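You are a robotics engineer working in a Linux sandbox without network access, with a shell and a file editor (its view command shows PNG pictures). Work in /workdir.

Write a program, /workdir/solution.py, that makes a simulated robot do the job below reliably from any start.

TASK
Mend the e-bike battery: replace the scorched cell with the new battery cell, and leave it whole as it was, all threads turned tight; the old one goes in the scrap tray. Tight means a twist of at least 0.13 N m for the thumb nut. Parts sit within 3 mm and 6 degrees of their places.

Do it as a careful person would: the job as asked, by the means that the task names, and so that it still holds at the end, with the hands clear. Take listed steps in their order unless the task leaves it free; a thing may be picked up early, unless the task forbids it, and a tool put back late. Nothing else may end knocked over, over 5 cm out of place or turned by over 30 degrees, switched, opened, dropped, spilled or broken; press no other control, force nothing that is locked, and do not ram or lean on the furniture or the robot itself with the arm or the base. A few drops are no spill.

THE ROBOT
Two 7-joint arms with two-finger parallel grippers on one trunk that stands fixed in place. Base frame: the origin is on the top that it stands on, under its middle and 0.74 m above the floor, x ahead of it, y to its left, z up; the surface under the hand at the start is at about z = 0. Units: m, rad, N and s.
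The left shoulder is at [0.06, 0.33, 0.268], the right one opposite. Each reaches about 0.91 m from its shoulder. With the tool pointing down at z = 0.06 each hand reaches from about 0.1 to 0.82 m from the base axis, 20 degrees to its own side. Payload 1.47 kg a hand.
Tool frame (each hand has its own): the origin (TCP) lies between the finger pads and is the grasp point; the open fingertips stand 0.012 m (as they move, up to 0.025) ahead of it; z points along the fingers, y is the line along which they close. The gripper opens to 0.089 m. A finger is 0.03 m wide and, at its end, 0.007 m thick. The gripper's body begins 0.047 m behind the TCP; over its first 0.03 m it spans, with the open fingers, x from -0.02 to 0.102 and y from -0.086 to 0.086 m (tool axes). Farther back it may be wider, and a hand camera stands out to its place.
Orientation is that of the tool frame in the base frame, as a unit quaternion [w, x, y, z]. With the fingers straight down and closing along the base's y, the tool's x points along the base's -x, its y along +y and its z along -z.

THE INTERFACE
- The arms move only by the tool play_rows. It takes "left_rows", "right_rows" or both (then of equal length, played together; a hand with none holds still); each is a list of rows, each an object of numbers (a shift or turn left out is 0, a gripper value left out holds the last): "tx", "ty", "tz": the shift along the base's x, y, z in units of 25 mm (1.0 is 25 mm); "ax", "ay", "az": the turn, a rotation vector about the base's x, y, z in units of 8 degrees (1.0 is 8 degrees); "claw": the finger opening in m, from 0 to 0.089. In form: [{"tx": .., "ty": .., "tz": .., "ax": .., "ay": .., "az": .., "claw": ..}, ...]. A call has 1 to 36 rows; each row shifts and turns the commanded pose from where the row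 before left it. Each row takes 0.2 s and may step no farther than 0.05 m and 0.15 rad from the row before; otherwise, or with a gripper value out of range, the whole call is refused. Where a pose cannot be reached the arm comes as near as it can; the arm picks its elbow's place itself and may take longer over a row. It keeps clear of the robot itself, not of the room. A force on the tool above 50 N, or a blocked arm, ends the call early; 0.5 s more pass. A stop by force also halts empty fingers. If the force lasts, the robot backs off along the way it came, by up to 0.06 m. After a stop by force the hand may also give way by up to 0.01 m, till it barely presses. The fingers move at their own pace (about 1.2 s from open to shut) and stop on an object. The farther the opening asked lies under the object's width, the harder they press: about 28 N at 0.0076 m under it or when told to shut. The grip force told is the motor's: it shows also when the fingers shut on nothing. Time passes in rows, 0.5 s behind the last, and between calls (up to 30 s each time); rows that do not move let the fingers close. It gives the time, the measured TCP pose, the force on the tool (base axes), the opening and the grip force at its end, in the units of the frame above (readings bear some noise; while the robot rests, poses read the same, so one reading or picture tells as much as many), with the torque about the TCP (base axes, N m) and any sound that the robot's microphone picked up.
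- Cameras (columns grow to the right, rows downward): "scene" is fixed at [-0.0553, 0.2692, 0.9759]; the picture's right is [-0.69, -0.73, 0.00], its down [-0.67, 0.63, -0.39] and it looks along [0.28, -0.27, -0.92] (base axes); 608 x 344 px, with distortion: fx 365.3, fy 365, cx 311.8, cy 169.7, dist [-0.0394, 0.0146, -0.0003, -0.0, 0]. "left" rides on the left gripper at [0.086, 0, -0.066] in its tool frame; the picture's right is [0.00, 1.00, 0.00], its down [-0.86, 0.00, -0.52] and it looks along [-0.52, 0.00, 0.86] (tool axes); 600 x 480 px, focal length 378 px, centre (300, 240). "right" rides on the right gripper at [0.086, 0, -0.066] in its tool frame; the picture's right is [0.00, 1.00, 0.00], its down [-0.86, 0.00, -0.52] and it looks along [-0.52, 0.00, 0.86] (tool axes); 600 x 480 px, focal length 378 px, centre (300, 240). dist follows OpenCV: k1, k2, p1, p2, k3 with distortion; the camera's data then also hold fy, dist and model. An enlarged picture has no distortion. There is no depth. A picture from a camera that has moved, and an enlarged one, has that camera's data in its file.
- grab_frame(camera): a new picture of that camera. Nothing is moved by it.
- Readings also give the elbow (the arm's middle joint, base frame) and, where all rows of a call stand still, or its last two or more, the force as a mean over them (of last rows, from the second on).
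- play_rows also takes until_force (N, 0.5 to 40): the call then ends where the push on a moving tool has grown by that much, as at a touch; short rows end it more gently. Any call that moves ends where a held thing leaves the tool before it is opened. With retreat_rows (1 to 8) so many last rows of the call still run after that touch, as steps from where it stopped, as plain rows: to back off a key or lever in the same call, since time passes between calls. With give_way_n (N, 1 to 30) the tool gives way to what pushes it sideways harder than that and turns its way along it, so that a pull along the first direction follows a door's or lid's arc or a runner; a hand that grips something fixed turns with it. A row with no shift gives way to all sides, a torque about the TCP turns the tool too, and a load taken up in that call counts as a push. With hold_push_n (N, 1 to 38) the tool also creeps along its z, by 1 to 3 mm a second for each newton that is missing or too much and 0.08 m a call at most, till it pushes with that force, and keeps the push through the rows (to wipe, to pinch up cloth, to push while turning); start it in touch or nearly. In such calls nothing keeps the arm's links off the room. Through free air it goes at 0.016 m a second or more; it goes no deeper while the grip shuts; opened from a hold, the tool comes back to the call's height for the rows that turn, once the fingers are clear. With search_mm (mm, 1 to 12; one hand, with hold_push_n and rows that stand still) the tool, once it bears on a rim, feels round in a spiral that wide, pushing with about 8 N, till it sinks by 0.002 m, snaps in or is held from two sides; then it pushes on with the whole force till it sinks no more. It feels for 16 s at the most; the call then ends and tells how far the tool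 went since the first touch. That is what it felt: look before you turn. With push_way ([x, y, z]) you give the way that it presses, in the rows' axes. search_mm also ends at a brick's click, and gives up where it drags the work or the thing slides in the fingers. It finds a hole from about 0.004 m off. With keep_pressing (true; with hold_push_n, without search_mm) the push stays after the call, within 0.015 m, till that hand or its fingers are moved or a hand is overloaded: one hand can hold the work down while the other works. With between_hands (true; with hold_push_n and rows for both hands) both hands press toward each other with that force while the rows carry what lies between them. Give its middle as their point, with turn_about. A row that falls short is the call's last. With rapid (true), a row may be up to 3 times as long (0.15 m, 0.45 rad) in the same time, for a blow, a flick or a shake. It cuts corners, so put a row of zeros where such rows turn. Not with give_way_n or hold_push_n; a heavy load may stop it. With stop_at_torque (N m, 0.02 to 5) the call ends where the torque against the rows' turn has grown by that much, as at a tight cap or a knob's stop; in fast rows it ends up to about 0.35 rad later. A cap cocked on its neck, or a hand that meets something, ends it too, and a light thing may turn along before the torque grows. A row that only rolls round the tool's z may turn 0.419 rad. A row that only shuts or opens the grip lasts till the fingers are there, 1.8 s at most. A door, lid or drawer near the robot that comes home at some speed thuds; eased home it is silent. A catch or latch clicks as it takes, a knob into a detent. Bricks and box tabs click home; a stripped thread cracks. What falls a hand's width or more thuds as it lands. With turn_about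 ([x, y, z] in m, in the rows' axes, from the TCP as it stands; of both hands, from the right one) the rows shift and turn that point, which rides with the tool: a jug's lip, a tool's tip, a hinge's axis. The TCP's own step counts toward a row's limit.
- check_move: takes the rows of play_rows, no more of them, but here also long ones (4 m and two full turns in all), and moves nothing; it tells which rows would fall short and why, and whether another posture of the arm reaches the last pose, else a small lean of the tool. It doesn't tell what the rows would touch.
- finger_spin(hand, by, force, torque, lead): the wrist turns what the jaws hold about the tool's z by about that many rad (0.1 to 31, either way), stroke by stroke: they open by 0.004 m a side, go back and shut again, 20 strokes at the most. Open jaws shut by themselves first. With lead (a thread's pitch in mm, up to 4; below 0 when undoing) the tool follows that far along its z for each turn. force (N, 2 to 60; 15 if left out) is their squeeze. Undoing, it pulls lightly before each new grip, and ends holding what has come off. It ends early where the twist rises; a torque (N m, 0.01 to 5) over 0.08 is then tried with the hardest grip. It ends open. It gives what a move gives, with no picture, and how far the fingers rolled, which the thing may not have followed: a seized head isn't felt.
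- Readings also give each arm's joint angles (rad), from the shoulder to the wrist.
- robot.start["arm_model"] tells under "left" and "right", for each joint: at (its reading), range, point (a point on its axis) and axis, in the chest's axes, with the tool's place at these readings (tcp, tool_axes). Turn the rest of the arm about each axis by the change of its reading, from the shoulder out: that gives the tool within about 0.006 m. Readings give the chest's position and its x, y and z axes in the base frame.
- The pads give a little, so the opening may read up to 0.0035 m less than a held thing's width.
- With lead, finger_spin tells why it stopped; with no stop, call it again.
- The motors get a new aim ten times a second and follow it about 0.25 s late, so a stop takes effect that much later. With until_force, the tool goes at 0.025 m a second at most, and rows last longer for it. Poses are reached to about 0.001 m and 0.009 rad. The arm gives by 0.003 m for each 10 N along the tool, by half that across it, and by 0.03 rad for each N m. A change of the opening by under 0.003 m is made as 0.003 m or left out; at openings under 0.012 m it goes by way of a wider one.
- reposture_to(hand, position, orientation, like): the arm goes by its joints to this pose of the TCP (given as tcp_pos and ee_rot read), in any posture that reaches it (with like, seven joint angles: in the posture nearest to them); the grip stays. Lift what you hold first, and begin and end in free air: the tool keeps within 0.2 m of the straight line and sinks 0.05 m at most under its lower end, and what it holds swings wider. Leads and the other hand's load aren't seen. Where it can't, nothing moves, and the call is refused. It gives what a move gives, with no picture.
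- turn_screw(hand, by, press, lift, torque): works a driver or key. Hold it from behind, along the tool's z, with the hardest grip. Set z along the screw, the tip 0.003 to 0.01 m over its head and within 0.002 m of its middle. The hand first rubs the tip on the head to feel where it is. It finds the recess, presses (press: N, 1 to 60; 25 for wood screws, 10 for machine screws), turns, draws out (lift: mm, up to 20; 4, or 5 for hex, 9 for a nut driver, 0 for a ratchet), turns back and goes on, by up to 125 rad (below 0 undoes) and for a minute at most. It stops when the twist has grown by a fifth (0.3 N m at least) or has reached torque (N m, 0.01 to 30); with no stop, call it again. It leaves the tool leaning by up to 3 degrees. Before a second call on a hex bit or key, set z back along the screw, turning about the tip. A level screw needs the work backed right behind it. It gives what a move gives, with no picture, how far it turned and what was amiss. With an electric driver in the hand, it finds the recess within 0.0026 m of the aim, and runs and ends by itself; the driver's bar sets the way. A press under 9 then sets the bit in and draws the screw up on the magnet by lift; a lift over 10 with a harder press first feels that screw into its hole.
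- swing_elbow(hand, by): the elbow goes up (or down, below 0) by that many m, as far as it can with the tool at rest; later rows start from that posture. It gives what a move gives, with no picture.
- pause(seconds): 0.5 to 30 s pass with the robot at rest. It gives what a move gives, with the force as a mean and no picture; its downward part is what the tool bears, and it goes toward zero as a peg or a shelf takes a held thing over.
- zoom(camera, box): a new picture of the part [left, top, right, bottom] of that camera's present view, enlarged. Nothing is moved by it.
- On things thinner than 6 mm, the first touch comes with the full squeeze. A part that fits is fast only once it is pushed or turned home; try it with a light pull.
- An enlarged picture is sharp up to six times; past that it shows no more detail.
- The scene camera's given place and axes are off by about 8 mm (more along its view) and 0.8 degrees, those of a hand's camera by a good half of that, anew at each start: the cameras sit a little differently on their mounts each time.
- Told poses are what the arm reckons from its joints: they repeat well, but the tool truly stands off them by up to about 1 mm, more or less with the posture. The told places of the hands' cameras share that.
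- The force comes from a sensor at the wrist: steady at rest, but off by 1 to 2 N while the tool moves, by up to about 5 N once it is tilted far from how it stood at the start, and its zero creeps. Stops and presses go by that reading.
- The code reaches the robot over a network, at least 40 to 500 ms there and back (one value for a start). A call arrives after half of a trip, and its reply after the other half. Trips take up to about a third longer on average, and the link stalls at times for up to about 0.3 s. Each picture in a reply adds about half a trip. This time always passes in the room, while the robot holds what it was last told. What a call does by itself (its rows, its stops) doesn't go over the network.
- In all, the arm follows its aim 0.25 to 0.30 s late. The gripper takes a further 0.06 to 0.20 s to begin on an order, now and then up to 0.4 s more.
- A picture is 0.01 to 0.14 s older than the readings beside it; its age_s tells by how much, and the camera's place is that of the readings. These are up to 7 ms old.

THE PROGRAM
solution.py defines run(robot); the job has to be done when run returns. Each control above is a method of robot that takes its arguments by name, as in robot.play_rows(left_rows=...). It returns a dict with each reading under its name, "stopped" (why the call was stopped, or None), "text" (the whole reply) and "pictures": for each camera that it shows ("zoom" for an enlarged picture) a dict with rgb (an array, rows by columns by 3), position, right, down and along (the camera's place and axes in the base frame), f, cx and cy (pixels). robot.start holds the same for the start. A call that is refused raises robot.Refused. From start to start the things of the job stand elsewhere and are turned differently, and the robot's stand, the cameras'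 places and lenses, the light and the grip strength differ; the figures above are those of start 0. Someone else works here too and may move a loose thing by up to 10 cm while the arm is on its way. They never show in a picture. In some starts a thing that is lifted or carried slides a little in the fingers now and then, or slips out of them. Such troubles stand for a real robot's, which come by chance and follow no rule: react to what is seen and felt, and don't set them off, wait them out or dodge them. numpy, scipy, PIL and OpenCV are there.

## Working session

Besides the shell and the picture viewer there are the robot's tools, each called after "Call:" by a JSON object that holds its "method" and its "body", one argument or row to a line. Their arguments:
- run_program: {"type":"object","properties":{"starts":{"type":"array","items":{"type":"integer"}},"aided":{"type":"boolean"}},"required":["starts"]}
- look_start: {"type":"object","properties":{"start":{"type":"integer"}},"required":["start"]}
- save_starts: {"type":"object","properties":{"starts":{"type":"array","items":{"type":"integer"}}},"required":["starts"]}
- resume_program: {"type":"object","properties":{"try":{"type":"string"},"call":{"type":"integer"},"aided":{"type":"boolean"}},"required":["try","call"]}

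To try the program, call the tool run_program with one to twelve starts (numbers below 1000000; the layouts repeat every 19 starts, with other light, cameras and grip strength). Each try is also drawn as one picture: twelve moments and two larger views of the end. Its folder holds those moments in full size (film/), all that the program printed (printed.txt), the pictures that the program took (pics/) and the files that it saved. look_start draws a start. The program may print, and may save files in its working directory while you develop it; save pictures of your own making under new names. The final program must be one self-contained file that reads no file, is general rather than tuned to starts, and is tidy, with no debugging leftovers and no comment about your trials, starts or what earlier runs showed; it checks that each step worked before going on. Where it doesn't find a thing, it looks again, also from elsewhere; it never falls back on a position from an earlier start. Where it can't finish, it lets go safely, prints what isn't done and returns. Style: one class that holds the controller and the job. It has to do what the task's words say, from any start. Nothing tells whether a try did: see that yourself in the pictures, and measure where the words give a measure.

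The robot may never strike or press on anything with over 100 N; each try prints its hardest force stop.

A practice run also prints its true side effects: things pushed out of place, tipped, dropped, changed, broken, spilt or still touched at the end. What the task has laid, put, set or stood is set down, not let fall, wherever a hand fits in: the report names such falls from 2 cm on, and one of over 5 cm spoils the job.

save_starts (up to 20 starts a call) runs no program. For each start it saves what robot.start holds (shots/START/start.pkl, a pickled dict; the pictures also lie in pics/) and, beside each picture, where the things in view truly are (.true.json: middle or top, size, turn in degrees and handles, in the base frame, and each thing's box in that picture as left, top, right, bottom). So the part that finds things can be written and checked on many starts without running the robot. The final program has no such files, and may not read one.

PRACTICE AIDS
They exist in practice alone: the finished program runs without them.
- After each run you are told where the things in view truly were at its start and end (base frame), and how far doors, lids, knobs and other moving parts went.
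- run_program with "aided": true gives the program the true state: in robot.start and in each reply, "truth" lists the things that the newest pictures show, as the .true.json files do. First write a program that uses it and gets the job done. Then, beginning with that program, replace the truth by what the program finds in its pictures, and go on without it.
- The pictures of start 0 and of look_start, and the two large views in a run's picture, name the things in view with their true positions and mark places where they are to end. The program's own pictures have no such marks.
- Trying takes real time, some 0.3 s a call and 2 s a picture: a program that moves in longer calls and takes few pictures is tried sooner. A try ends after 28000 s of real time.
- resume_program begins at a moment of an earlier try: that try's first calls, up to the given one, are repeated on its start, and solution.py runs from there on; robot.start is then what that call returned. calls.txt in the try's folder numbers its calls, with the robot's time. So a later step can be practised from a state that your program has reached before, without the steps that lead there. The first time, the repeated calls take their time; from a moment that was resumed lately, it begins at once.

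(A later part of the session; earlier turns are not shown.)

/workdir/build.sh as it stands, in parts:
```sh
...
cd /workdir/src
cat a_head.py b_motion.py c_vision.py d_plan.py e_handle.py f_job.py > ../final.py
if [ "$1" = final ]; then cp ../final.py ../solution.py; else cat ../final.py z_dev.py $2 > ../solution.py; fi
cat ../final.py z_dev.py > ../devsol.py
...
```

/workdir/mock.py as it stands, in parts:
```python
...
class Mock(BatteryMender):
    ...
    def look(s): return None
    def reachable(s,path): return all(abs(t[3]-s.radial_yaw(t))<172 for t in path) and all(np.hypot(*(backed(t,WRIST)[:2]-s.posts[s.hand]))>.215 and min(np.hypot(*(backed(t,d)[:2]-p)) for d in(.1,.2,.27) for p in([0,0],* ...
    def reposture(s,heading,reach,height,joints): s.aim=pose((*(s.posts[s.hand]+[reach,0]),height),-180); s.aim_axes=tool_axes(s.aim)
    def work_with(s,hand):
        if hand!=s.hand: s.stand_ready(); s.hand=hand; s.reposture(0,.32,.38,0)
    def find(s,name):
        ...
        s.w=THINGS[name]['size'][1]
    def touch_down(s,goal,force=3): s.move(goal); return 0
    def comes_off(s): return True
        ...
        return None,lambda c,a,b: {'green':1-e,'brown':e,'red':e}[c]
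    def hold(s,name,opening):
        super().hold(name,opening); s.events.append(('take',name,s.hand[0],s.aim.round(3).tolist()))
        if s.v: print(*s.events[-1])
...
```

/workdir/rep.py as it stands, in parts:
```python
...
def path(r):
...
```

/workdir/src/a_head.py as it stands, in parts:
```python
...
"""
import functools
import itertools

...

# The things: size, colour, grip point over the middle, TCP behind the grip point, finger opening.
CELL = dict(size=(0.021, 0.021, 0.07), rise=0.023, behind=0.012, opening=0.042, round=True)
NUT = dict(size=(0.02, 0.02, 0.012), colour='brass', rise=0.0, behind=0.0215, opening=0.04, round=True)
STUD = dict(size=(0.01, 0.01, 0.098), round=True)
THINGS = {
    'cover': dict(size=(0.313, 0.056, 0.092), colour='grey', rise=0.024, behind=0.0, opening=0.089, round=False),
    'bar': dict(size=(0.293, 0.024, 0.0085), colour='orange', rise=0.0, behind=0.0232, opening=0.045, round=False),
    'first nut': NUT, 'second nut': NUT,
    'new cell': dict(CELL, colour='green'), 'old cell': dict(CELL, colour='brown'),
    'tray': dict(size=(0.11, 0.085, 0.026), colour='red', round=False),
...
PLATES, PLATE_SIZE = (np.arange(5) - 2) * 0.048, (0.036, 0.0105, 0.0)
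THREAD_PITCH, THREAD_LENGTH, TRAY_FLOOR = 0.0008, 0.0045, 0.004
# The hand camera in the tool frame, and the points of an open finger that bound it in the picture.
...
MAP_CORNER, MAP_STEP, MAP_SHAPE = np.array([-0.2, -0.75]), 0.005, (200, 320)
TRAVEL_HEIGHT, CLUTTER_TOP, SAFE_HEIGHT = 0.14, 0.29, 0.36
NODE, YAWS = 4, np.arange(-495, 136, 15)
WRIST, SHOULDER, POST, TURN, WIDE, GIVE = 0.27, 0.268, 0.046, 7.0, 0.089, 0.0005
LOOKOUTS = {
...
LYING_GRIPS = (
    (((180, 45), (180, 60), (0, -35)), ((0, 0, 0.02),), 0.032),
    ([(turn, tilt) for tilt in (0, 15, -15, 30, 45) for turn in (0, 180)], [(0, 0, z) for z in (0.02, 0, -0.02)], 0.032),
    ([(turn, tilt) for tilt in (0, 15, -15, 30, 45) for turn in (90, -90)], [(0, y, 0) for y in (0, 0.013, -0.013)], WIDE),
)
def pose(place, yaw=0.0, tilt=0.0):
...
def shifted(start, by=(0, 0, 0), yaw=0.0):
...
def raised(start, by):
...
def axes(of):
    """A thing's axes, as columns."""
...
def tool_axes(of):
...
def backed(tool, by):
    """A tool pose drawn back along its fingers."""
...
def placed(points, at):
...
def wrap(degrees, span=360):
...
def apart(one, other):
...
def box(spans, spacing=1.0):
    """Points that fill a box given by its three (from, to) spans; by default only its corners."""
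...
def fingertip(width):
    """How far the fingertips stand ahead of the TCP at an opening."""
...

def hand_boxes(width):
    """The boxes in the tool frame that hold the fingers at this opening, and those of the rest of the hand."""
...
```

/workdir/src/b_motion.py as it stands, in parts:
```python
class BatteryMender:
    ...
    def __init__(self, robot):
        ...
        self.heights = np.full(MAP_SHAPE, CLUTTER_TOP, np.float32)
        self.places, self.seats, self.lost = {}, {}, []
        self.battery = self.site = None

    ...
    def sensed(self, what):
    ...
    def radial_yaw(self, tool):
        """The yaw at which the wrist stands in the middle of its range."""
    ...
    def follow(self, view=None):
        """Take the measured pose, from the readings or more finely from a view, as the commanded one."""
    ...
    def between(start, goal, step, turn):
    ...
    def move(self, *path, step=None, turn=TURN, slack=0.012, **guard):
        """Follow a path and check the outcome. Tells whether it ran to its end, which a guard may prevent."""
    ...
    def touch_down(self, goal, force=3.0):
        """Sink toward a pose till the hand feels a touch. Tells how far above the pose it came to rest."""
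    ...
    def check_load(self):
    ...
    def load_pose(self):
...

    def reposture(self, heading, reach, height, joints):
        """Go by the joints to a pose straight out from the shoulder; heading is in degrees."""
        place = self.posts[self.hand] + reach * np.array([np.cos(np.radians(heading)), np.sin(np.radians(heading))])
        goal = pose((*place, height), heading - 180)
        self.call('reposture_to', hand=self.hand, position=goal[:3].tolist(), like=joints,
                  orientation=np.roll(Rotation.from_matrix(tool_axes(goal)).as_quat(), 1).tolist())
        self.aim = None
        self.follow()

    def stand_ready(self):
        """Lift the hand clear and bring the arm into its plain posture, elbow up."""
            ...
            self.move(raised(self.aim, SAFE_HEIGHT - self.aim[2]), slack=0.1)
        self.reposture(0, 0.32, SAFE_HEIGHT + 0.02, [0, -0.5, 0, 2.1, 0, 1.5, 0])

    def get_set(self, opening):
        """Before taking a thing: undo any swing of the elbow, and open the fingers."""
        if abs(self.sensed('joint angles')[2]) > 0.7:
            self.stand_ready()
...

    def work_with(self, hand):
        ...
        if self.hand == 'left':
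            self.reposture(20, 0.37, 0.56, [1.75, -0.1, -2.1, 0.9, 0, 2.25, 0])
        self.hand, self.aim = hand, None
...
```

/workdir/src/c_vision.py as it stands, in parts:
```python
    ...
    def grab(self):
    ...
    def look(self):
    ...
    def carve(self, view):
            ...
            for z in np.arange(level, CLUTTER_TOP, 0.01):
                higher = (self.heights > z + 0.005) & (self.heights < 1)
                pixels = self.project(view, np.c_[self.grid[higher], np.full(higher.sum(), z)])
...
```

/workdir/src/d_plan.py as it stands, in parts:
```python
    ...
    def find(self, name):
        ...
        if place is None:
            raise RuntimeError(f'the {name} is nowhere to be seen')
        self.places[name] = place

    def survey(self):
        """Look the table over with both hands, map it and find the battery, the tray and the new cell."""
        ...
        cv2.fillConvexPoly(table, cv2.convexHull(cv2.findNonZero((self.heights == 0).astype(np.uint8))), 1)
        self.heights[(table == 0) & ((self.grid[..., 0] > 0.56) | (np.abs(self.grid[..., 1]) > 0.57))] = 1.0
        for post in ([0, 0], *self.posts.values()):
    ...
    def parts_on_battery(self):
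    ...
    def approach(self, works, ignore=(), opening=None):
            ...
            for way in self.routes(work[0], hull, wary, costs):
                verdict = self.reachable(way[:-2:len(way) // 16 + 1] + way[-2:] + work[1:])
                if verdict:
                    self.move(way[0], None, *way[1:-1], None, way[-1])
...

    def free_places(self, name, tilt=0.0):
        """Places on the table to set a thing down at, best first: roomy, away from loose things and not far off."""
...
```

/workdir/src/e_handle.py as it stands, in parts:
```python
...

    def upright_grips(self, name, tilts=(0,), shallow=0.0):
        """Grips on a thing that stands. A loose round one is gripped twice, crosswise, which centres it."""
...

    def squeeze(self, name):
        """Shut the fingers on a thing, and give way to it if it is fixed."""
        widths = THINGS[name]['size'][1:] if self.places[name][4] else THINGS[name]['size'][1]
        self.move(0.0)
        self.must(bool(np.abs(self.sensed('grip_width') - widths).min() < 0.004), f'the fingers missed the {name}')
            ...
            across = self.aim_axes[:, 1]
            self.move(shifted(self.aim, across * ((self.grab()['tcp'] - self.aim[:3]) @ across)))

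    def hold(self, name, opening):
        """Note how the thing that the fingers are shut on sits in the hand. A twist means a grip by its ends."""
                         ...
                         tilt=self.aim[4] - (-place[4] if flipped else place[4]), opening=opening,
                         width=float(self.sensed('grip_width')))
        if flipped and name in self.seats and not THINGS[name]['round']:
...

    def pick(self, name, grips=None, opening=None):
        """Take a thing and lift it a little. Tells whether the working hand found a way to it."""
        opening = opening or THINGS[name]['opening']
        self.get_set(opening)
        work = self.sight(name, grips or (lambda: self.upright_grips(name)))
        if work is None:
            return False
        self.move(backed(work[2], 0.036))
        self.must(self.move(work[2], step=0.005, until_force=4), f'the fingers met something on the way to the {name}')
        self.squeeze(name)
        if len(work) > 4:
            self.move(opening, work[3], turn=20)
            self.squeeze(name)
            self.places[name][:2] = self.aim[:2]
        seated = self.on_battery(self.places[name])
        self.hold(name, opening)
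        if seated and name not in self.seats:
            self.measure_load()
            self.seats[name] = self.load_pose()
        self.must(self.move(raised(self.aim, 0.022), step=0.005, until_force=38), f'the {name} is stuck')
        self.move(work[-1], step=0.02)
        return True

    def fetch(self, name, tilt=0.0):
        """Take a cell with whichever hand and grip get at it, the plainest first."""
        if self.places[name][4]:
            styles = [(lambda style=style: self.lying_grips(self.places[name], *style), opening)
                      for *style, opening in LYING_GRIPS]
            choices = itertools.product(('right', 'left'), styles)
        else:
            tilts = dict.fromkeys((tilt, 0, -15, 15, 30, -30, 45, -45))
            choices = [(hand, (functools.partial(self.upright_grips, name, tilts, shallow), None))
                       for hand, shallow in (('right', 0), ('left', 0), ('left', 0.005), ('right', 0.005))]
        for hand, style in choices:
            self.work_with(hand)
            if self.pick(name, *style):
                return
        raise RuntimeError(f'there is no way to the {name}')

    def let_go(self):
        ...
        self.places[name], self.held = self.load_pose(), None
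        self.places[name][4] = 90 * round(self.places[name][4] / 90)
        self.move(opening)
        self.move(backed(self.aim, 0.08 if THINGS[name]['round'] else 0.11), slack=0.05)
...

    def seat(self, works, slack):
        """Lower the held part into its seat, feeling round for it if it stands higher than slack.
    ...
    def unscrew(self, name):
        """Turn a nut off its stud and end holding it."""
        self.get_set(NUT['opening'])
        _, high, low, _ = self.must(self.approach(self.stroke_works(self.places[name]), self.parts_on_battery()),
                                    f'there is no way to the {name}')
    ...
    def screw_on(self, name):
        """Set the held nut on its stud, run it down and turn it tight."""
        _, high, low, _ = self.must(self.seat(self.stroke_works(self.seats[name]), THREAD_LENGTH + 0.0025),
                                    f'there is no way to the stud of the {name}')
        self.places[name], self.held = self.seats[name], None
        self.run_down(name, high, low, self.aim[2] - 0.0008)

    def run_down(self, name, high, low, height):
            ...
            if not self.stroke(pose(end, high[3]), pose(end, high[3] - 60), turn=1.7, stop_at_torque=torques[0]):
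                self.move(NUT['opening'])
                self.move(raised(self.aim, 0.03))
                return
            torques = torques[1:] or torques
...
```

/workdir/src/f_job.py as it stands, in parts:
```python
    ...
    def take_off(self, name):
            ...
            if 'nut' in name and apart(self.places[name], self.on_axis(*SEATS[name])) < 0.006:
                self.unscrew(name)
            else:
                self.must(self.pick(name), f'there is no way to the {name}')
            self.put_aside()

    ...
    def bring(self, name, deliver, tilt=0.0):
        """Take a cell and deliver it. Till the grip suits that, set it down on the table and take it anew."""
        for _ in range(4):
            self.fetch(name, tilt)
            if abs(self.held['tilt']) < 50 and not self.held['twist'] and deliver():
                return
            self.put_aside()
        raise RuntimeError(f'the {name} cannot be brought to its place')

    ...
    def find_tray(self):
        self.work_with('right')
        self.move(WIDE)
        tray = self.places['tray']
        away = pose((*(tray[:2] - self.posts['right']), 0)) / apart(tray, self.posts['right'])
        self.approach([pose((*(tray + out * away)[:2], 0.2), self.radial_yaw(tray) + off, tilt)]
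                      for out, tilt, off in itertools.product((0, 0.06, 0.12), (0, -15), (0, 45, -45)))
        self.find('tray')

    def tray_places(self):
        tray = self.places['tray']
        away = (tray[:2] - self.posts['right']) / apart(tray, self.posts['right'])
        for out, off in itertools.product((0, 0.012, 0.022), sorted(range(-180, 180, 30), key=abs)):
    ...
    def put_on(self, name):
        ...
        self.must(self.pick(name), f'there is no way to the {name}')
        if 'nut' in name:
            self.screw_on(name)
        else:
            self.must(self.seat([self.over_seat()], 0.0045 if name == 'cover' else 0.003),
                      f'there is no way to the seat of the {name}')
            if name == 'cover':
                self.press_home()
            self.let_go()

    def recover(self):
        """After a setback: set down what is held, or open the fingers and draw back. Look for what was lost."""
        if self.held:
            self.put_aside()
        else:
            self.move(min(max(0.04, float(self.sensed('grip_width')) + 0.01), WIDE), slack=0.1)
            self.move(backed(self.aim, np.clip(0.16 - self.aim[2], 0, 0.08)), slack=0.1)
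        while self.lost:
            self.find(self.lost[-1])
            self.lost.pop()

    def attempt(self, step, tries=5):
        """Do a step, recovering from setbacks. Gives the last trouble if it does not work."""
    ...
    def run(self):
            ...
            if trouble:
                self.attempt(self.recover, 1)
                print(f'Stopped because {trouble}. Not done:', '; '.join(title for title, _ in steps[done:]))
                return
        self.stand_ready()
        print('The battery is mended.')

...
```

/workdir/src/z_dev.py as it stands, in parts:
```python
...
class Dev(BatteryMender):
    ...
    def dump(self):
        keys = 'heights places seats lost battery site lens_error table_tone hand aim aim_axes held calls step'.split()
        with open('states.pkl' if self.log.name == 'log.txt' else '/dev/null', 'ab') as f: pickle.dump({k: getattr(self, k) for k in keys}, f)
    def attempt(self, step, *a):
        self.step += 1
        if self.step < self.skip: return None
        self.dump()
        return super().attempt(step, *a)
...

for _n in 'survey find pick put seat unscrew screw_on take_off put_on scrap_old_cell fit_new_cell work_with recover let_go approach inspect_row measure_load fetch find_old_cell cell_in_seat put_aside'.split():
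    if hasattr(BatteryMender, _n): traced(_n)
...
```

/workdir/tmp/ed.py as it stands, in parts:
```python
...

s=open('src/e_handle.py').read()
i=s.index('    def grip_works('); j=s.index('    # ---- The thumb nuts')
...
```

View /workdir/tmp/a.png

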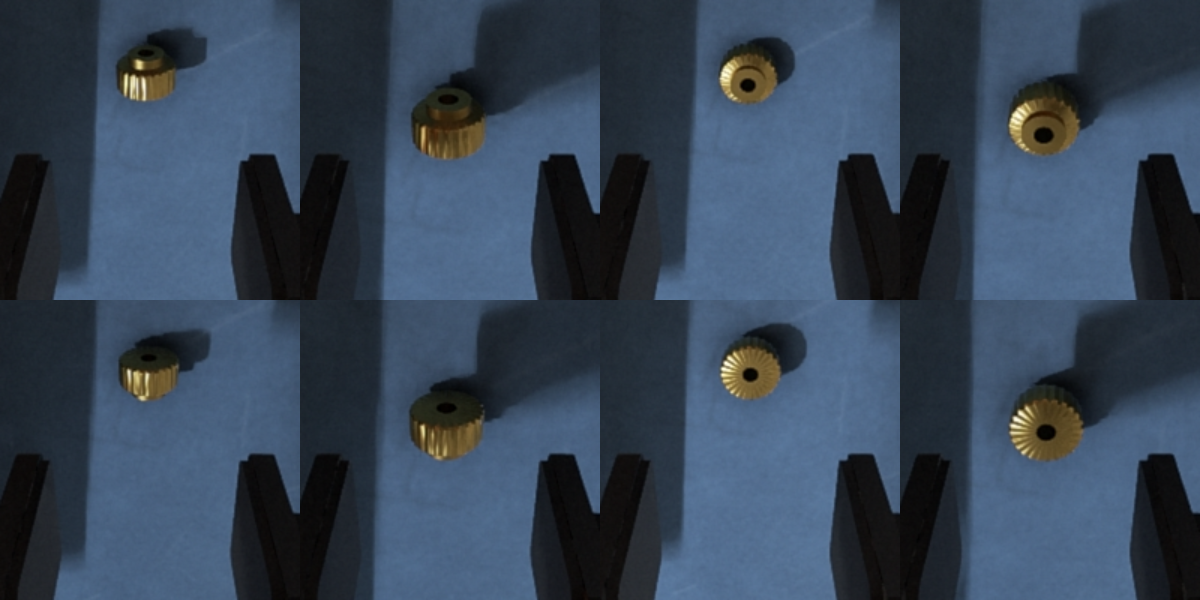

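```bash
cd /workdir && cp -r src src_032 && cat > tmp/e6.py <<'EOF'
from sub import sub
sub('a_head.py', "= 0.27, 0.268, 0.046, 7.0, 0.089, 0.0005", "= 0.27, 0.268, 0.066, 7.0, 0.089, 0.0005",
'''def hand_boxes(width):''', '''def finger_depth(width, tilt):
    """How far the lowest corner of a finger lies under the TCP."""
    return fingertip(width) * np.cos(np.radians(tilt)) + 0.015 * np.sin(np.radians(abs(tilt)))


def hand_boxes(width):''',
"self.places, self.seats, self.lost = {}, {}, []", "self.places, self.seats, self.lost, self.spent = {}, {}, [], []")

sub('b_motion.py', '''    def reposture(self, heading, reach, height, joints):
        """Go by the joints to a pose straight out from the shoulder; heading is in degrees."""
        place = self.posts[self.hand] + reach * np.array([np.cos(np.radians(heading)), np.sin(np.radians(heading))])
        goal = pose((*place, height), heading - 180)
        self.call('reposture_to', hand=self.hand, position=goal[:3].tolist(), like=joints,
                  orientation=np.roll(Rotation.from_matrix(tool_axes(goal)).as_quat(), 1).tolist())
        self.aim = None
        self.follow()
''', '''    def solved(self, joints, tool):
        """The joint angles that bring the hand to a pose near by with the least change, as the arm does it."""
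        model = self.robot.start['arm_model'][self.hand]
        for _ in range(2):
            turn, shift, links = np.eye(3), np.array([0, 0, SHOULDER]), []
            for point, axis, angle in zip(model['point'], model['axis'], joints - model['at']):
                point, axis = turn @ point + shift, turn @ axis
                step = cv2.Rodrigues(axis * angle)[0]
                turn, shift = step @ turn, step @ (shift - point) + point
                links.append((point, axis))
            points, spindles = np.moveaxis(np.array(links), 1, 0)
            place, spin = turn @ model['tcp'] + shift, tool_axes(tool) @ model['tool_axes'] @ turn.T
            jacobian = np.hstack([np.cross(spindles, place - points), spindles]).T
            joints = joints + np.linalg.pinv(jacobian, 0.01) @ np.r_[tool[:3] - place, cv2.Rodrigues(spin)[0].ravel()]
        return joints

    def reposture(self, tool, joints):
        self.call('reposture_to', hand=self.hand, position=tool[:3].tolist(), like=list(map(float, joints)),
                  orientation=np.roll(Rotation.from_matrix(tool_axes(tool)).as_quat(), 1).tolist())
        self.aim, self.aim_axes = tool, tool_axes(tool)

    def ease_elbow(self, path):
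        """Swing the elbow beforehand if it would drift far to one side along a path. Tells whether it was swung."""
        tools = [tool for leg in zip([self.aim, *path], path) for tool in self.between(*leg, 0.05, 20)]

        def sway(joints):
            return max(abs(later[2]) for later in itertools.accumulate(tools, self.solved, initial=joints))

        joints, best = self.sensed('joint angles'), []
        least = sway(joints) - 0.3
        for side in (-1, 1) if least > 0.6 else ():
            steps = [joints]
            while len(steps) < 7:
                steps.append(self.solved(steps[-1] + 0.6 * side * np.eye(7)[2], self.aim))
                worst = sway(steps[-1]) + 0.04 * len(steps)
                if worst < least:
                    best, least = steps[1:], worst
        with contextlib.suppress(RuntimeError):
            for joints in best:
                self.reposture(self.aim, joints)
        self.check_load()
        return bool(best)
''',
'''        self.reposture(0, 0.32, SAFE_HEIGHT + 0.02, [0, -0.5, 0, 2.1, 0, 1.5, 0])''', '''        self.reposture(raised(ready, 0.02), [0, -0.5, 0, 2.1, 0, 1.5, 0])''',
'''            self.reposture(20, 0.37, 0.56, [1.75, -0.1, -2.1, 0.9, 0, 2.25, 0])''', '''            self.reposture(pose((*(self.posts['left'] + [0.348, 0.127]), 0.56), -160), [1.75, -0.1, -2.1, 0.9, 0, 2.25, 0])''',
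"[2]) > 0.7:", "[2]) > 1.0:")
sub('a_head.py', "import functools\n", "import contextlib\nimport functools\n")

sub('d_plan.py', '''            raise RuntimeError(f'the {name} is nowhere to be seen')
        self.places[name] = place
''', '''            raise RuntimeError(f'the {name} is nowhere to be seen')
        self.places[name] = place
        self.heights[self.footprint(name, place, 0.03) & (self.heights == WALL)] = 0
''',
"> 0.57))] = 1.0", "> 0.57))] = WALL",
'''                verdict = self.reachable(way[:-2:len(way) // 16 + 1] + way[-2:] + work[1:])
''', '''                path = way[:-2:len(way) // 16 + 1] + way[-2:] + work[1:]
                verdict = self.reachable(path)
                if verdict is not None and self.ease_elbow(path):
                    verdict = self.reachable(path)
''',
'''    def free_places(self''', '''    def make_room(self):
        """If the arm is hemmed in and cannot rise, shift it sideways to where it can."""
        hull, ground = self.hull(self.sensed('grip_width')), self.ground((), 0)
        for step in sorted(box([(-0.06, 0.06), (-0.06, 0.06), (0, 0)], 0.03), key=np.linalg.norm):
            aside = shifted(self.aim, step)
            if (not step.any() or self.clear([self.aim, aside], hull, ground, 0)) and self.reachable([aside, raised(aside, 0.05)]):
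                self.move(aside, slack=0.1)
                return

    def free_places(self''')
sub('a_head.py', "TRAVEL_HEIGHT, CLUTTER_TOP, SAFE_HEIGHT = 0.14, 0.29, 0.36", "TRAVEL_HEIGHT, CLUTTER_TOP, SAFE_HEIGHT, WALL = 0.14, 0.29, 0.36, 1.0")
sub('c_vision.py', "(self.heights < 1)", "(self.heights < WALL)")

s=open('src/e_handle.py').read()
a=s.index('    def upright_grips'); b=s.index('    def squeeze')
s=s[:a]+'''    def upright_grips(self, name, tilts=(0,), asides=(0,)):
        """Grips on a thing that stands; aside draws the pads partly off it, to keep them from what is behind it.

        A loose round thing is gripped twice, crosswise, where there is room; that centres it.
        """
        thing, place = THINGS[name], self.places[name]
        any_side = thing['round'] and (name not in self.seats or 'nut' in name or not self.on_battery(place))
        any_side = any_side and name != 'old cell' or thing['round'] and not self.on_battery(place)
        yaws = self.radial_yaw(place) + np.array(sorted(range(-165, 180, 15), key=abs)) if any_side else (
            place[3] + np.array([0, 180]))
        for aside, tilt in itertools.product(asides, tilts):
            for twist, yaw in itertools.product((90, -90, 0) if any_side and not tilt and not aside else (0,), yaws):
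                grip = backed(pose(raised(place, thing['rise']), yaw, tilt), thing['behind'])
                if 'nut' in name:
                    grip[:3] = raised(place, finger_depth(0, tilt) - finger_depth(0, 0) + thing['behind'])[:3]
                grip = shifted(grip, (aside if tilt > 0 else -aside) * axes(pose(grip, yaw))[:, 0])
                yield [shifted(grip, yaw=-twist / 2), shifted(grip, yaw=twist / 2)] if twist else [grip]

    @staticmethod
    def lying_grips(place, ways, points):
        """Grips on a lying cell at points in its own frame, with the fingers just clear of the table."""
        place = pose(place, place[3] + 180 * (place[4] > 0), -90)
        for (turn, tilt), point in itertools.product(ways, points):
            height = 0.005 + finger_depth(CELL['size'][2 if turn % 180 else 1], tilt)
            yield [pose((*placed(np.array(point), place)[:2], height), place[3] + turn, tilt)]

    def grip_works(self, name, choices):
        """Ways to take a thing: a viewpoint, a nearer one, the grips, the lift and the way out."""
        for grips in choices:
            first, last = grips[0], grips[-1]
            if any(apart(first, old) < 0.01 and abs(wrap(first[3] - old[3])) + abs(first[4] - old[4]) < 20 for old in self.spent):
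                continue
            leaning = last[4] and not self.on_battery(self.places[name])
            lift = raised(last, 0.008 if leaning else 0.022)
            out = backed(lift, 0.05 if leaning else 0.01 * (THINGS[name]['size'][2] > 0.05))
            if THINGS[name]['round']:
                yield [backed(first, 0.08), backed(first, 0.04), *grips, lift, out]
                continue
            for up, ahead in ((0.11, 0.11), (0.16, 0.05), (0.2, 0)):
                yield [shifted(raised(first, up), ahead * axes(first)[:, 0]), raised(first, 0.11), *grips, lift, out]

    def sight(self, name, grips):
        """Come up to a thing for one of the grips, looking twice on the way. Gives the work, aimed anew."""
        for _ in range(5):
            before = self.places[name]
            ignore = self.parts_on_battery() if self.on_battery(before) else (name,)
            work = self.approach(self.grip_works(name, grips()), ignore)
            if work is None or 'cell' in name and self.on_battery(before):
                return work
            viewpoint = self.aim
            self.find(name)
            change = self.places[name] - before
            self.must(bool(abs(change[4]) < 45), f'the {name} does not lie as it did')
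            change[3:] *= [bool(before[4]) or not THINGS[name]['round'], 0]
            work = [tool + change for tool in work]
            if (np.abs(change[:3]).max() > 0.005 or abs(change[3]) > 2.5 or apart(self.aim, viewpoint) > 0.01
                    or not self.reachable(work[1:])):
                continue
            self.move(work[1])
            place, share = self.fit(name, [self.look()], self.places[name])
            if share > 0.4 and apart(place, self.places[name]) < 0.006:
                return work
        raise RuntimeError(f'the {name} does not stay in sight')

'''+s[b:]
s=s.replace('''        any_side = thing['round'] and (name not in self.seats or 'nut' in name or not self.on_battery(place))
        any_side = any_side and name != 'old cell' or thing['round'] and not self.on_battery(place)
''','''        any_side = 'nut' in name or 'cell' in name and not self.on_battery(place)
''')
open('src/e_handle.py','w').write(s)

sub('e_handle.py', '''        """Shut the fingers on a thing, and give way to it if it is fixed."""
        widths = THINGS[name]['size'][1:] if self.places[name][4] else THINGS[name]['size'][1]
''', '''        """Shut the fingers on a thing, and give way to it if it is fixed. Tells whether it is a nut on its rim."""
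        widths = THINGS[name]['size'][1:] if self.places[name][4] or 'nut' in name else THINGS[name]['size'][1]
''',
'''            self.move(shifted(self.aim, across * ((self.grab()['tcp'] - self.aim[:3]) @ across)))
''', '''            self.move(shifted(self.aim, across * ((self.grab()['tcp'] - self.aim[:3]) @ across)))
        return 'nut' in name and self.sensed('grip_width') < 0.017
''',
'''        self.move(backed(work[2], 0.036))
        self.must(self.move(work[2], step=0.005, until_force=4), f'the fingers met something on the way to the {name}')
        self.squeeze(name)
        if len(work) > 4:
            self.move(opening, work[3], turn=20)
            self.squeeze(name)
            self.places[name][:2] = self.aim[:2]
        seated = self.on_battery(self.places[name])
        self.hold(name, opening)
''', '''        _, _, first, *second, lift, out = work
        seated = self.on_battery(self.places[name])
        self.spent += [first] * (THINGS[name]['round'] and not seated)
        self.move(backed(first, 0.036))
        self.must(self.move(first, step=0.005, until_force=4), f'the fingers met something on the way to the {name}')
        on_rim = self.squeeze(name)
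        for grip in second:
            self.move(opening, grip, turn=20)
            if self.squeeze(name):
                self.move(opening, first, turn=20)
                self.squeeze(name)
                on_rim, lift, out = True, pose(lift, first[3]), pose(out, first[3])
            self.places[name][:2] = self.aim[:2]
        self.hold(name, opening, on_rim)
''',
'''        self.must(self.move(raised(self.aim, 0.022), step=0.005, until_force=38), f'the {name} is stuck')
        self.move(work[-1], step=0.02)
        return True
''', '''        self.must(self.move(raised(self.aim, lift[2] - first[2]), step=0.005, until_force=38), f'the {name} is stuck')
        self.move(self.aim + out - lift, step=0.02)
        self.spent = []
        return True
''',
"def hold(self, name, opening):", "def hold(self, name, opening, on_rim=False):",
"                         width=float(self.sensed('grip_width')))", "                         width=float(self.sensed('grip_width')), on_rim=on_rim)",
'''        """Take a cell with whichever hand and grip get at it, the plainest first."""
        if self.places[name][4]:
            styles = [(lambda style=style: self.lying_grips(self.places[name], *style), opening)
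                      for *style, opening in LYING_GRIPS]
            choices = itertools.product(('right', 'left'), styles)
        else:
            tilts = dict.fromkeys((tilt, 0, -15, 15, 30, -30, 45, -45))
            choices = [(hand, (functools.partial(self.upright_grips, name, tilts, shallow), None))
                       for hand, shallow in (('right', 0), ('left', 0), ('left', 0.005), ('right', 0.005))]
        for hand, style in choices:
            self.work_with(hand)
            if self.pick(name, *style):
                return
        raise''', '''        """Take a thing with whichever hand and grip get at it, the plainest first."""
        thing = THINGS[name]
        if self.places[name][4]:
            styles = [(lambda style=style: self.lying_grips(self.places[name], *style), opening)
                      for *style, opening in LYING_GRIPS]
        else:
            tilts = dict.fromkeys(lean for lean in (tilt, 0, -15, 15, 30, -30, 45, -45) if abs(lean) <= thing['lean'])
            grips = functools.partial(self.upright_grips, name, tilts, (0, 0.005, 0.009) if thing['round'] else (0,))
            styles = [(grips, thing['opening'])] + [(grips, 0.031)] * thing['round']
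        for hand, style in itertools.product(('right', 'left'), styles):
            self.work_with(hand)
            if self.pick(name, *style):
                return
        self.spent = []
        raise''',
'''    def pick(self, name, grips=None, opening=None):
        """Take a thing and lift it a little. Tells whether the working hand found a way to it."""
        opening = opening or THINGS[name]['opening']
        self.get_set(opening)
        work = self.sight(name, grips or (lambda: self.upright_grips(name)))
''', '''    def pick(self, name, grips, opening):
        """Take a thing and lift it a little. Tells whether the working hand found a way to it."""
        self.get_set(opening)
        work = self.sight(name, grips)
''',
'''        self.places[name][4] = 90 * round(self.places[name][4] / 90)
''', '''        self.places[name][4] = 90 * round(self.places[name][4] / 90) * ('cell' in name)
''',
'''    def seat(self, works, slack):''', '''    def tip_over(self, quarters):
        """Turn the held nut over by quarter turns; for each it is set down with the hand leaning far back."""
        name, lean = self.held['name'], TIPPED - self.held['tilt']
        places = (pose((*place[:2], 0.016), self.radial_yaw(place) + off, lean)
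                  for place in itertools.islice(self.free_places(name), 40) for off in (90, -90, 120, -120, 60, -60))
        self.must(self.put(places), f'there is no room to turn the {name} over')
        yaw = self.aim[3]
        self.find(name)
        if quarters > 1 and self.pick(name, lambda: [[pose(raised(self.places[name], NUT['behind']), yaw)]], NUT['opening']):
            self.tip_over(quarters - 1)

    def seat(self, works, slack):''',
'''        """Set the held nut on its stud, run it down and turn it tight."""
        _, high, low, _ = self.must(self.seat(self.stroke_works(self.seats[name]), THREAD_LENGTH + 0.0025),
                                    f'there is no way to the stud of the {name}')
        self.places[name], self.held = self.seats[name], None
        self.run_down(name, high, low, self.aim[2] - 0.0008)
''', '''        """Set the held nut on its stud, run it down and turn it tight. Tells whether it was done.

        A nut that is upside down finds no thread and drops over the stud; it is lifted off and turned over.
        """
        work = None if abs(self.held['tilt']) > 5 else self.seat(self.stroke_works(self.seats[name]), THREAD_LENGTH + 0.0025)
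        if work is None:
            return False
        if self.load_pose()[2] < self.seats[name][2] + 0.002:
            self.move(raised(self.aim, 0.025), step=0.005)
            self.tip_over(2)
            return False
        self.places[name], self.held = self.seats[name], None
        self.run_down(name, *work[1:3], self.aim[2] - 0.0008)
        return True
''',
'''                self.move(NUT['opening'])
                self.move(raised(self.aim, 0.03))
''', '''                self.move(NUT['opening'], high, raised(high, 0.03), turn=15)
''')
sub('a_head.py', "opening=0.042, round=True)", "opening=0.042, lean=45, round=True)", "opening=0.04, round=True)", "opening=0.04, lean=30, round=True)",
"opening=0.089, round=False)", "opening=0.089, lean=0, round=False)", "opening=0.045, round=False)", "opening=0.045, lean=0, round=False)",
"finger opening.\nCELL", "finger opening, most lean.\nCELL",
"THREAD_PITCH, THREAD_LENGTH, TRAY_FLOOR = 0.0008, 0.0045, 0.004", "THREAD_PITCH, THREAD_LENGTH, TRAY_FLOOR, TIPPED = 0.0008, 0.0045, 0.004, 66")

sub('f_job.py', '''                self.unscrew(name)
            else:
                self.must(self.pick(name), f'there is no way to the {name}')
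''', '''                self.unscrew(name)
            else:
                self.fetch(name)
''',
'''        """Take a cell and deliver it. Till the grip suits that, set it down on the table and take it anew."""
        for _ in range(4):
            self.fetch(name, tilt)
            if abs(self.held['tilt']) < 50 and not self.held['twist'] and deliver():
                return
            self.put_aside()
''', '''        """Take a thing and deliver it. Till the grip suits that, set it down on the table and take it anew."""
        for _ in range(4):
            self.fetch(name, tilt)
            if self.held['on_rim']:
                self.tip_over(1)
            elif abs(self.held['tilt']) < 50 and not self.held['twist'] and deliver():
                return
            if self.held:
                self.put_aside()
''',
'''        self.work_with('right')
        self.must(self.pick(name), f'there is no way to the {name}')
        if 'nut' in name:
            self.screw_on(name)
        else:
            self.must(self.seat([self.over_seat()], 0.0045 if name == 'cover' else 0.003),
                      f'there is no way to the seat of the {name}')
            if name == 'cover':
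                self.press_home()
            self.let_go()
''', '''        if 'nut' in name:
            self.bring(name, lambda: self.screw_on(name))
            return
        self.bring(name, lambda: self.seat([self.over_seat()], 0.0045 if name == 'cover' else 0.003))
        if name == 'cover':
            self.press_home()
        self.let_go()
''',
'''        if self.held:
            self.put_aside()
        else:
            self.move(min(max(0.04, float(self.sensed('grip_width')) + 0.01), WIDE), slack=0.1)
            self.move(backed(self.aim, np.clip(0.16 - self.aim[2], 0, 0.08)), slack=0.1)
''', '''        if self.held:
            self.make_room()
            self.put_aside()
        else:
            self.move(min(max(0.04, float(self.sensed('grip_width')) + 0.01), WIDE), slack=0.1)
            self.move(backed(self.aim, np.clip(0.16 - self.aim[2], 0, 0.08)), slack=0.1)
            self.make_room()
''',
'''    def attempt(self, step, tries=5):''', '''    def give_up(self):
        """Let go safely: at a free place or, failing that, on whatever is under the hand."""
        if self.held and self.attempt(self.put_aside, 1) and self.held:
            self.move(raised(self.aim, -self.aim[2]), step=0.005, slack=1, until_force=5)
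            self.let_go()
        self.stand_ready()

    def attempt(self, step, tries=5):''',
"self.attempt(self.recover, 1)", "self.attempt(self.give_up, 2)",
"        self.stand_ready()\n        print('The", "        self.attempt(self.stand_ready, 2)\n        print('The")
sub('e_handle.py', '''        """Turn a nut off its stud and end holding it."""
''', '''        """Turn a nut off its stud and end holding it."""
        self.work_with('right')
''')
sub('z_dev.py', "cell_in_seat put_aside'", "cell_in_seat put_aside tip_over give_up make_room'", "heights places seats lost battery", "heights places seats lost spent battery",
"        self.step += 1\n        if self.step < self.skip: return None\n        self.dump()", "        if a: return super().attempt(step, *a)\n        self.step += 1\n        if self.step < self.skip: return None\n        self.dump()")
EOF
PYTHONPATH=. python tmp/e6.py && ./build.sh && python - <<'EOF'
s=open('/workdir/mock.py').read()
s=s.replace("    def reposture(s,heading,reach,height,joints): s.aim=pose((*(s.posts[s.hand]+[reach,0]),height),-180); s.aim_axes=tool_axes(s.aim)\n","    def reposture(s,tool,joints): s.aim=tool; s.aim_axes=tool_axes(s.aim)\n    def ease_elbow(s,path): return False\n")
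s=s.replace("s.reposture(0,.32,.38,0)","s.reposture(pose((*(s.posts[hand]+[.32,0]),.38),-180),0)")
s=s.replace("def hold(s,name,opening):\n        super().hold(name,opening)","def hold(s,name,opening,*a):\n        super().hold(name,opening,*a)")
s=s.replace("def touch_down(s,goal,force=3): s.move(goal); return 0","def touch_down(s,goal,force=3): s.move(raised(goal,.004*('nut' in s.held['name'] and goal[2]>.1))); return 0")
s=s.replace("for d in(.1,.2,.27) for p in([0,0],*s.posts.values()))>.115 for t in path)","for d in(.1,.2,.27) for p in([0,0],*s.posts.values()))>.115 and min(apart(t,p) for p in s.posts.values())>.104 for t in path)")
open('/workdir/mock.py','w').write(s)
EOF
time python mock.py q 2>&1 | cut -c1-150 | paste - - | sed 's/The battery is mended./ok/'
```

```text
layout 0 ok	    [('r', [0.006, 0.229, 0.07, -234.359, -15.0])] 5s
layout 1 ok	    [('r', [0.414, 0.31, 0.07, -223.739, -15.0])] 1s
layout 2 ok	    [('r', [0.121, -0.036, 0.07, -56.652, 0.0])] 4s
layout 3 ok	    [('r', [0.137, 0.145, 0.07, -54.182, 0.0])] 3s
layout 4 ok	    [('r', [0.398, 0.371, 0.07, 34.106, -15.0])] 3s
layout 5 ok	    [('r', [0.366, 0.054, 0.07, -83.502, 0.0])] 1s
layout 6 ok	    [('l', [0.08, 0.439, 0.068, 22.176, 30.0])] 3s
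layout 7 ok	    [('r', [0.065, 0.16, 0.07, -45.55, 0.0])] 2s
layout 8 ok	    [('r', [0.439, 0.304, 0.07, -1.068, -15.0])] 6s
layout 9 ok	    [('r', [0.152, 0.306, 0.07, -157.957, -15.0])] 4s
layout 10 ok	    [('r', [0.211, 0.027, 0.07, -67.877, 0.0])] 3s
layout 11 ok	    [('r', [0.042, 0.239, 0.068, -237.861, -30.0]), ('r', [0.4, -0.39, 0.07, -55.008, 0.0])] 5s
layout 12 ok	    [('r', [0.027, 0.239, 0.07, -251.557, -15.0])] 3s
layout 13 ok	    [('l', [0.06, 0.441, 0.068, 32.721, 30.0])] 3s
layout 14 ok	    [('r', [0.154, 0.225, 0.07, -84.602, 0.0])] 2s
layout 15 ok	    [('r', [0.329, 0.15, 0.07, -119.294, 0.0])] 3s
layout 16 ok	    [('r', [0.179, 0.046, 0.07, -62.554, 0.0])] 3s
layout 17 ok	    [('r', [0.186, 0.028, 0.07, -64.381, 0.0])] 3s
layout 18 ok	    [('r', [0.233, 0.197, 0.07, -93.127, 0.0])] 3sTraceback (most recent call last):
  File "/workdir/tmp/e6.py", line 2, in <module>
    sub('a_head.py', "= 0.27, 0.268, 0.046, 7.0, 0.089, 0.0005", "= 0.27, 0.268, 0.066, 7.0, 0.089, 0.0005",
    ~~~^^^^^^^^^^^^^^^^^^^^^^^^^^^^^^^^^^^^^^^^^^^^^^^^^^^^^^^^^^^^^^^^^^^^^^^^^^^^^^^^^^^^^^^^^^^^^^^^^^^^^
    '''def hand_boxes(width):''', '''def finger_depth(width, tilt):
    ^^^^^^^^^^^^^^^^^^^^^^^^^^^^^^^^^^^^^^^^^^^^^^^^^^^^^^^^^^^^^^^
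    ...<4 lines>...
    def hand_boxes(width):''',
    ^^^^^^^^^^^^^^^^^^^^^^^^^^
    "self.places, self.seats, self.lost = {}, {}, []", "self.places, self.seats, self.lost, self.spent = {}, {}, [], []")
    ^^^^^^^^^^^^^^^^^^^^^^^^^^^^^^^^^^^^^^^^^^^^^^^^^^^^^^^^^^^^^^^^^^^^^^^^^^^^^^^^^^^^^^^^^^^^^^^^^^^^^^^^^^^^^^^^^^^^^
  File "/workdir/sub.py", line 4, in sub
    assert s.count(a)==1,(p,a,s.count(a)); s=s.replace(a,b)
           ^^^^^^^^^^^^^
AssertionError: ('/workdir/src/a_head.py', 'self.places, self.seats, self.lost = {}, {}, []', 0)

real	1m1.800s
user	1m0.206s
sys	0m1.078s
```

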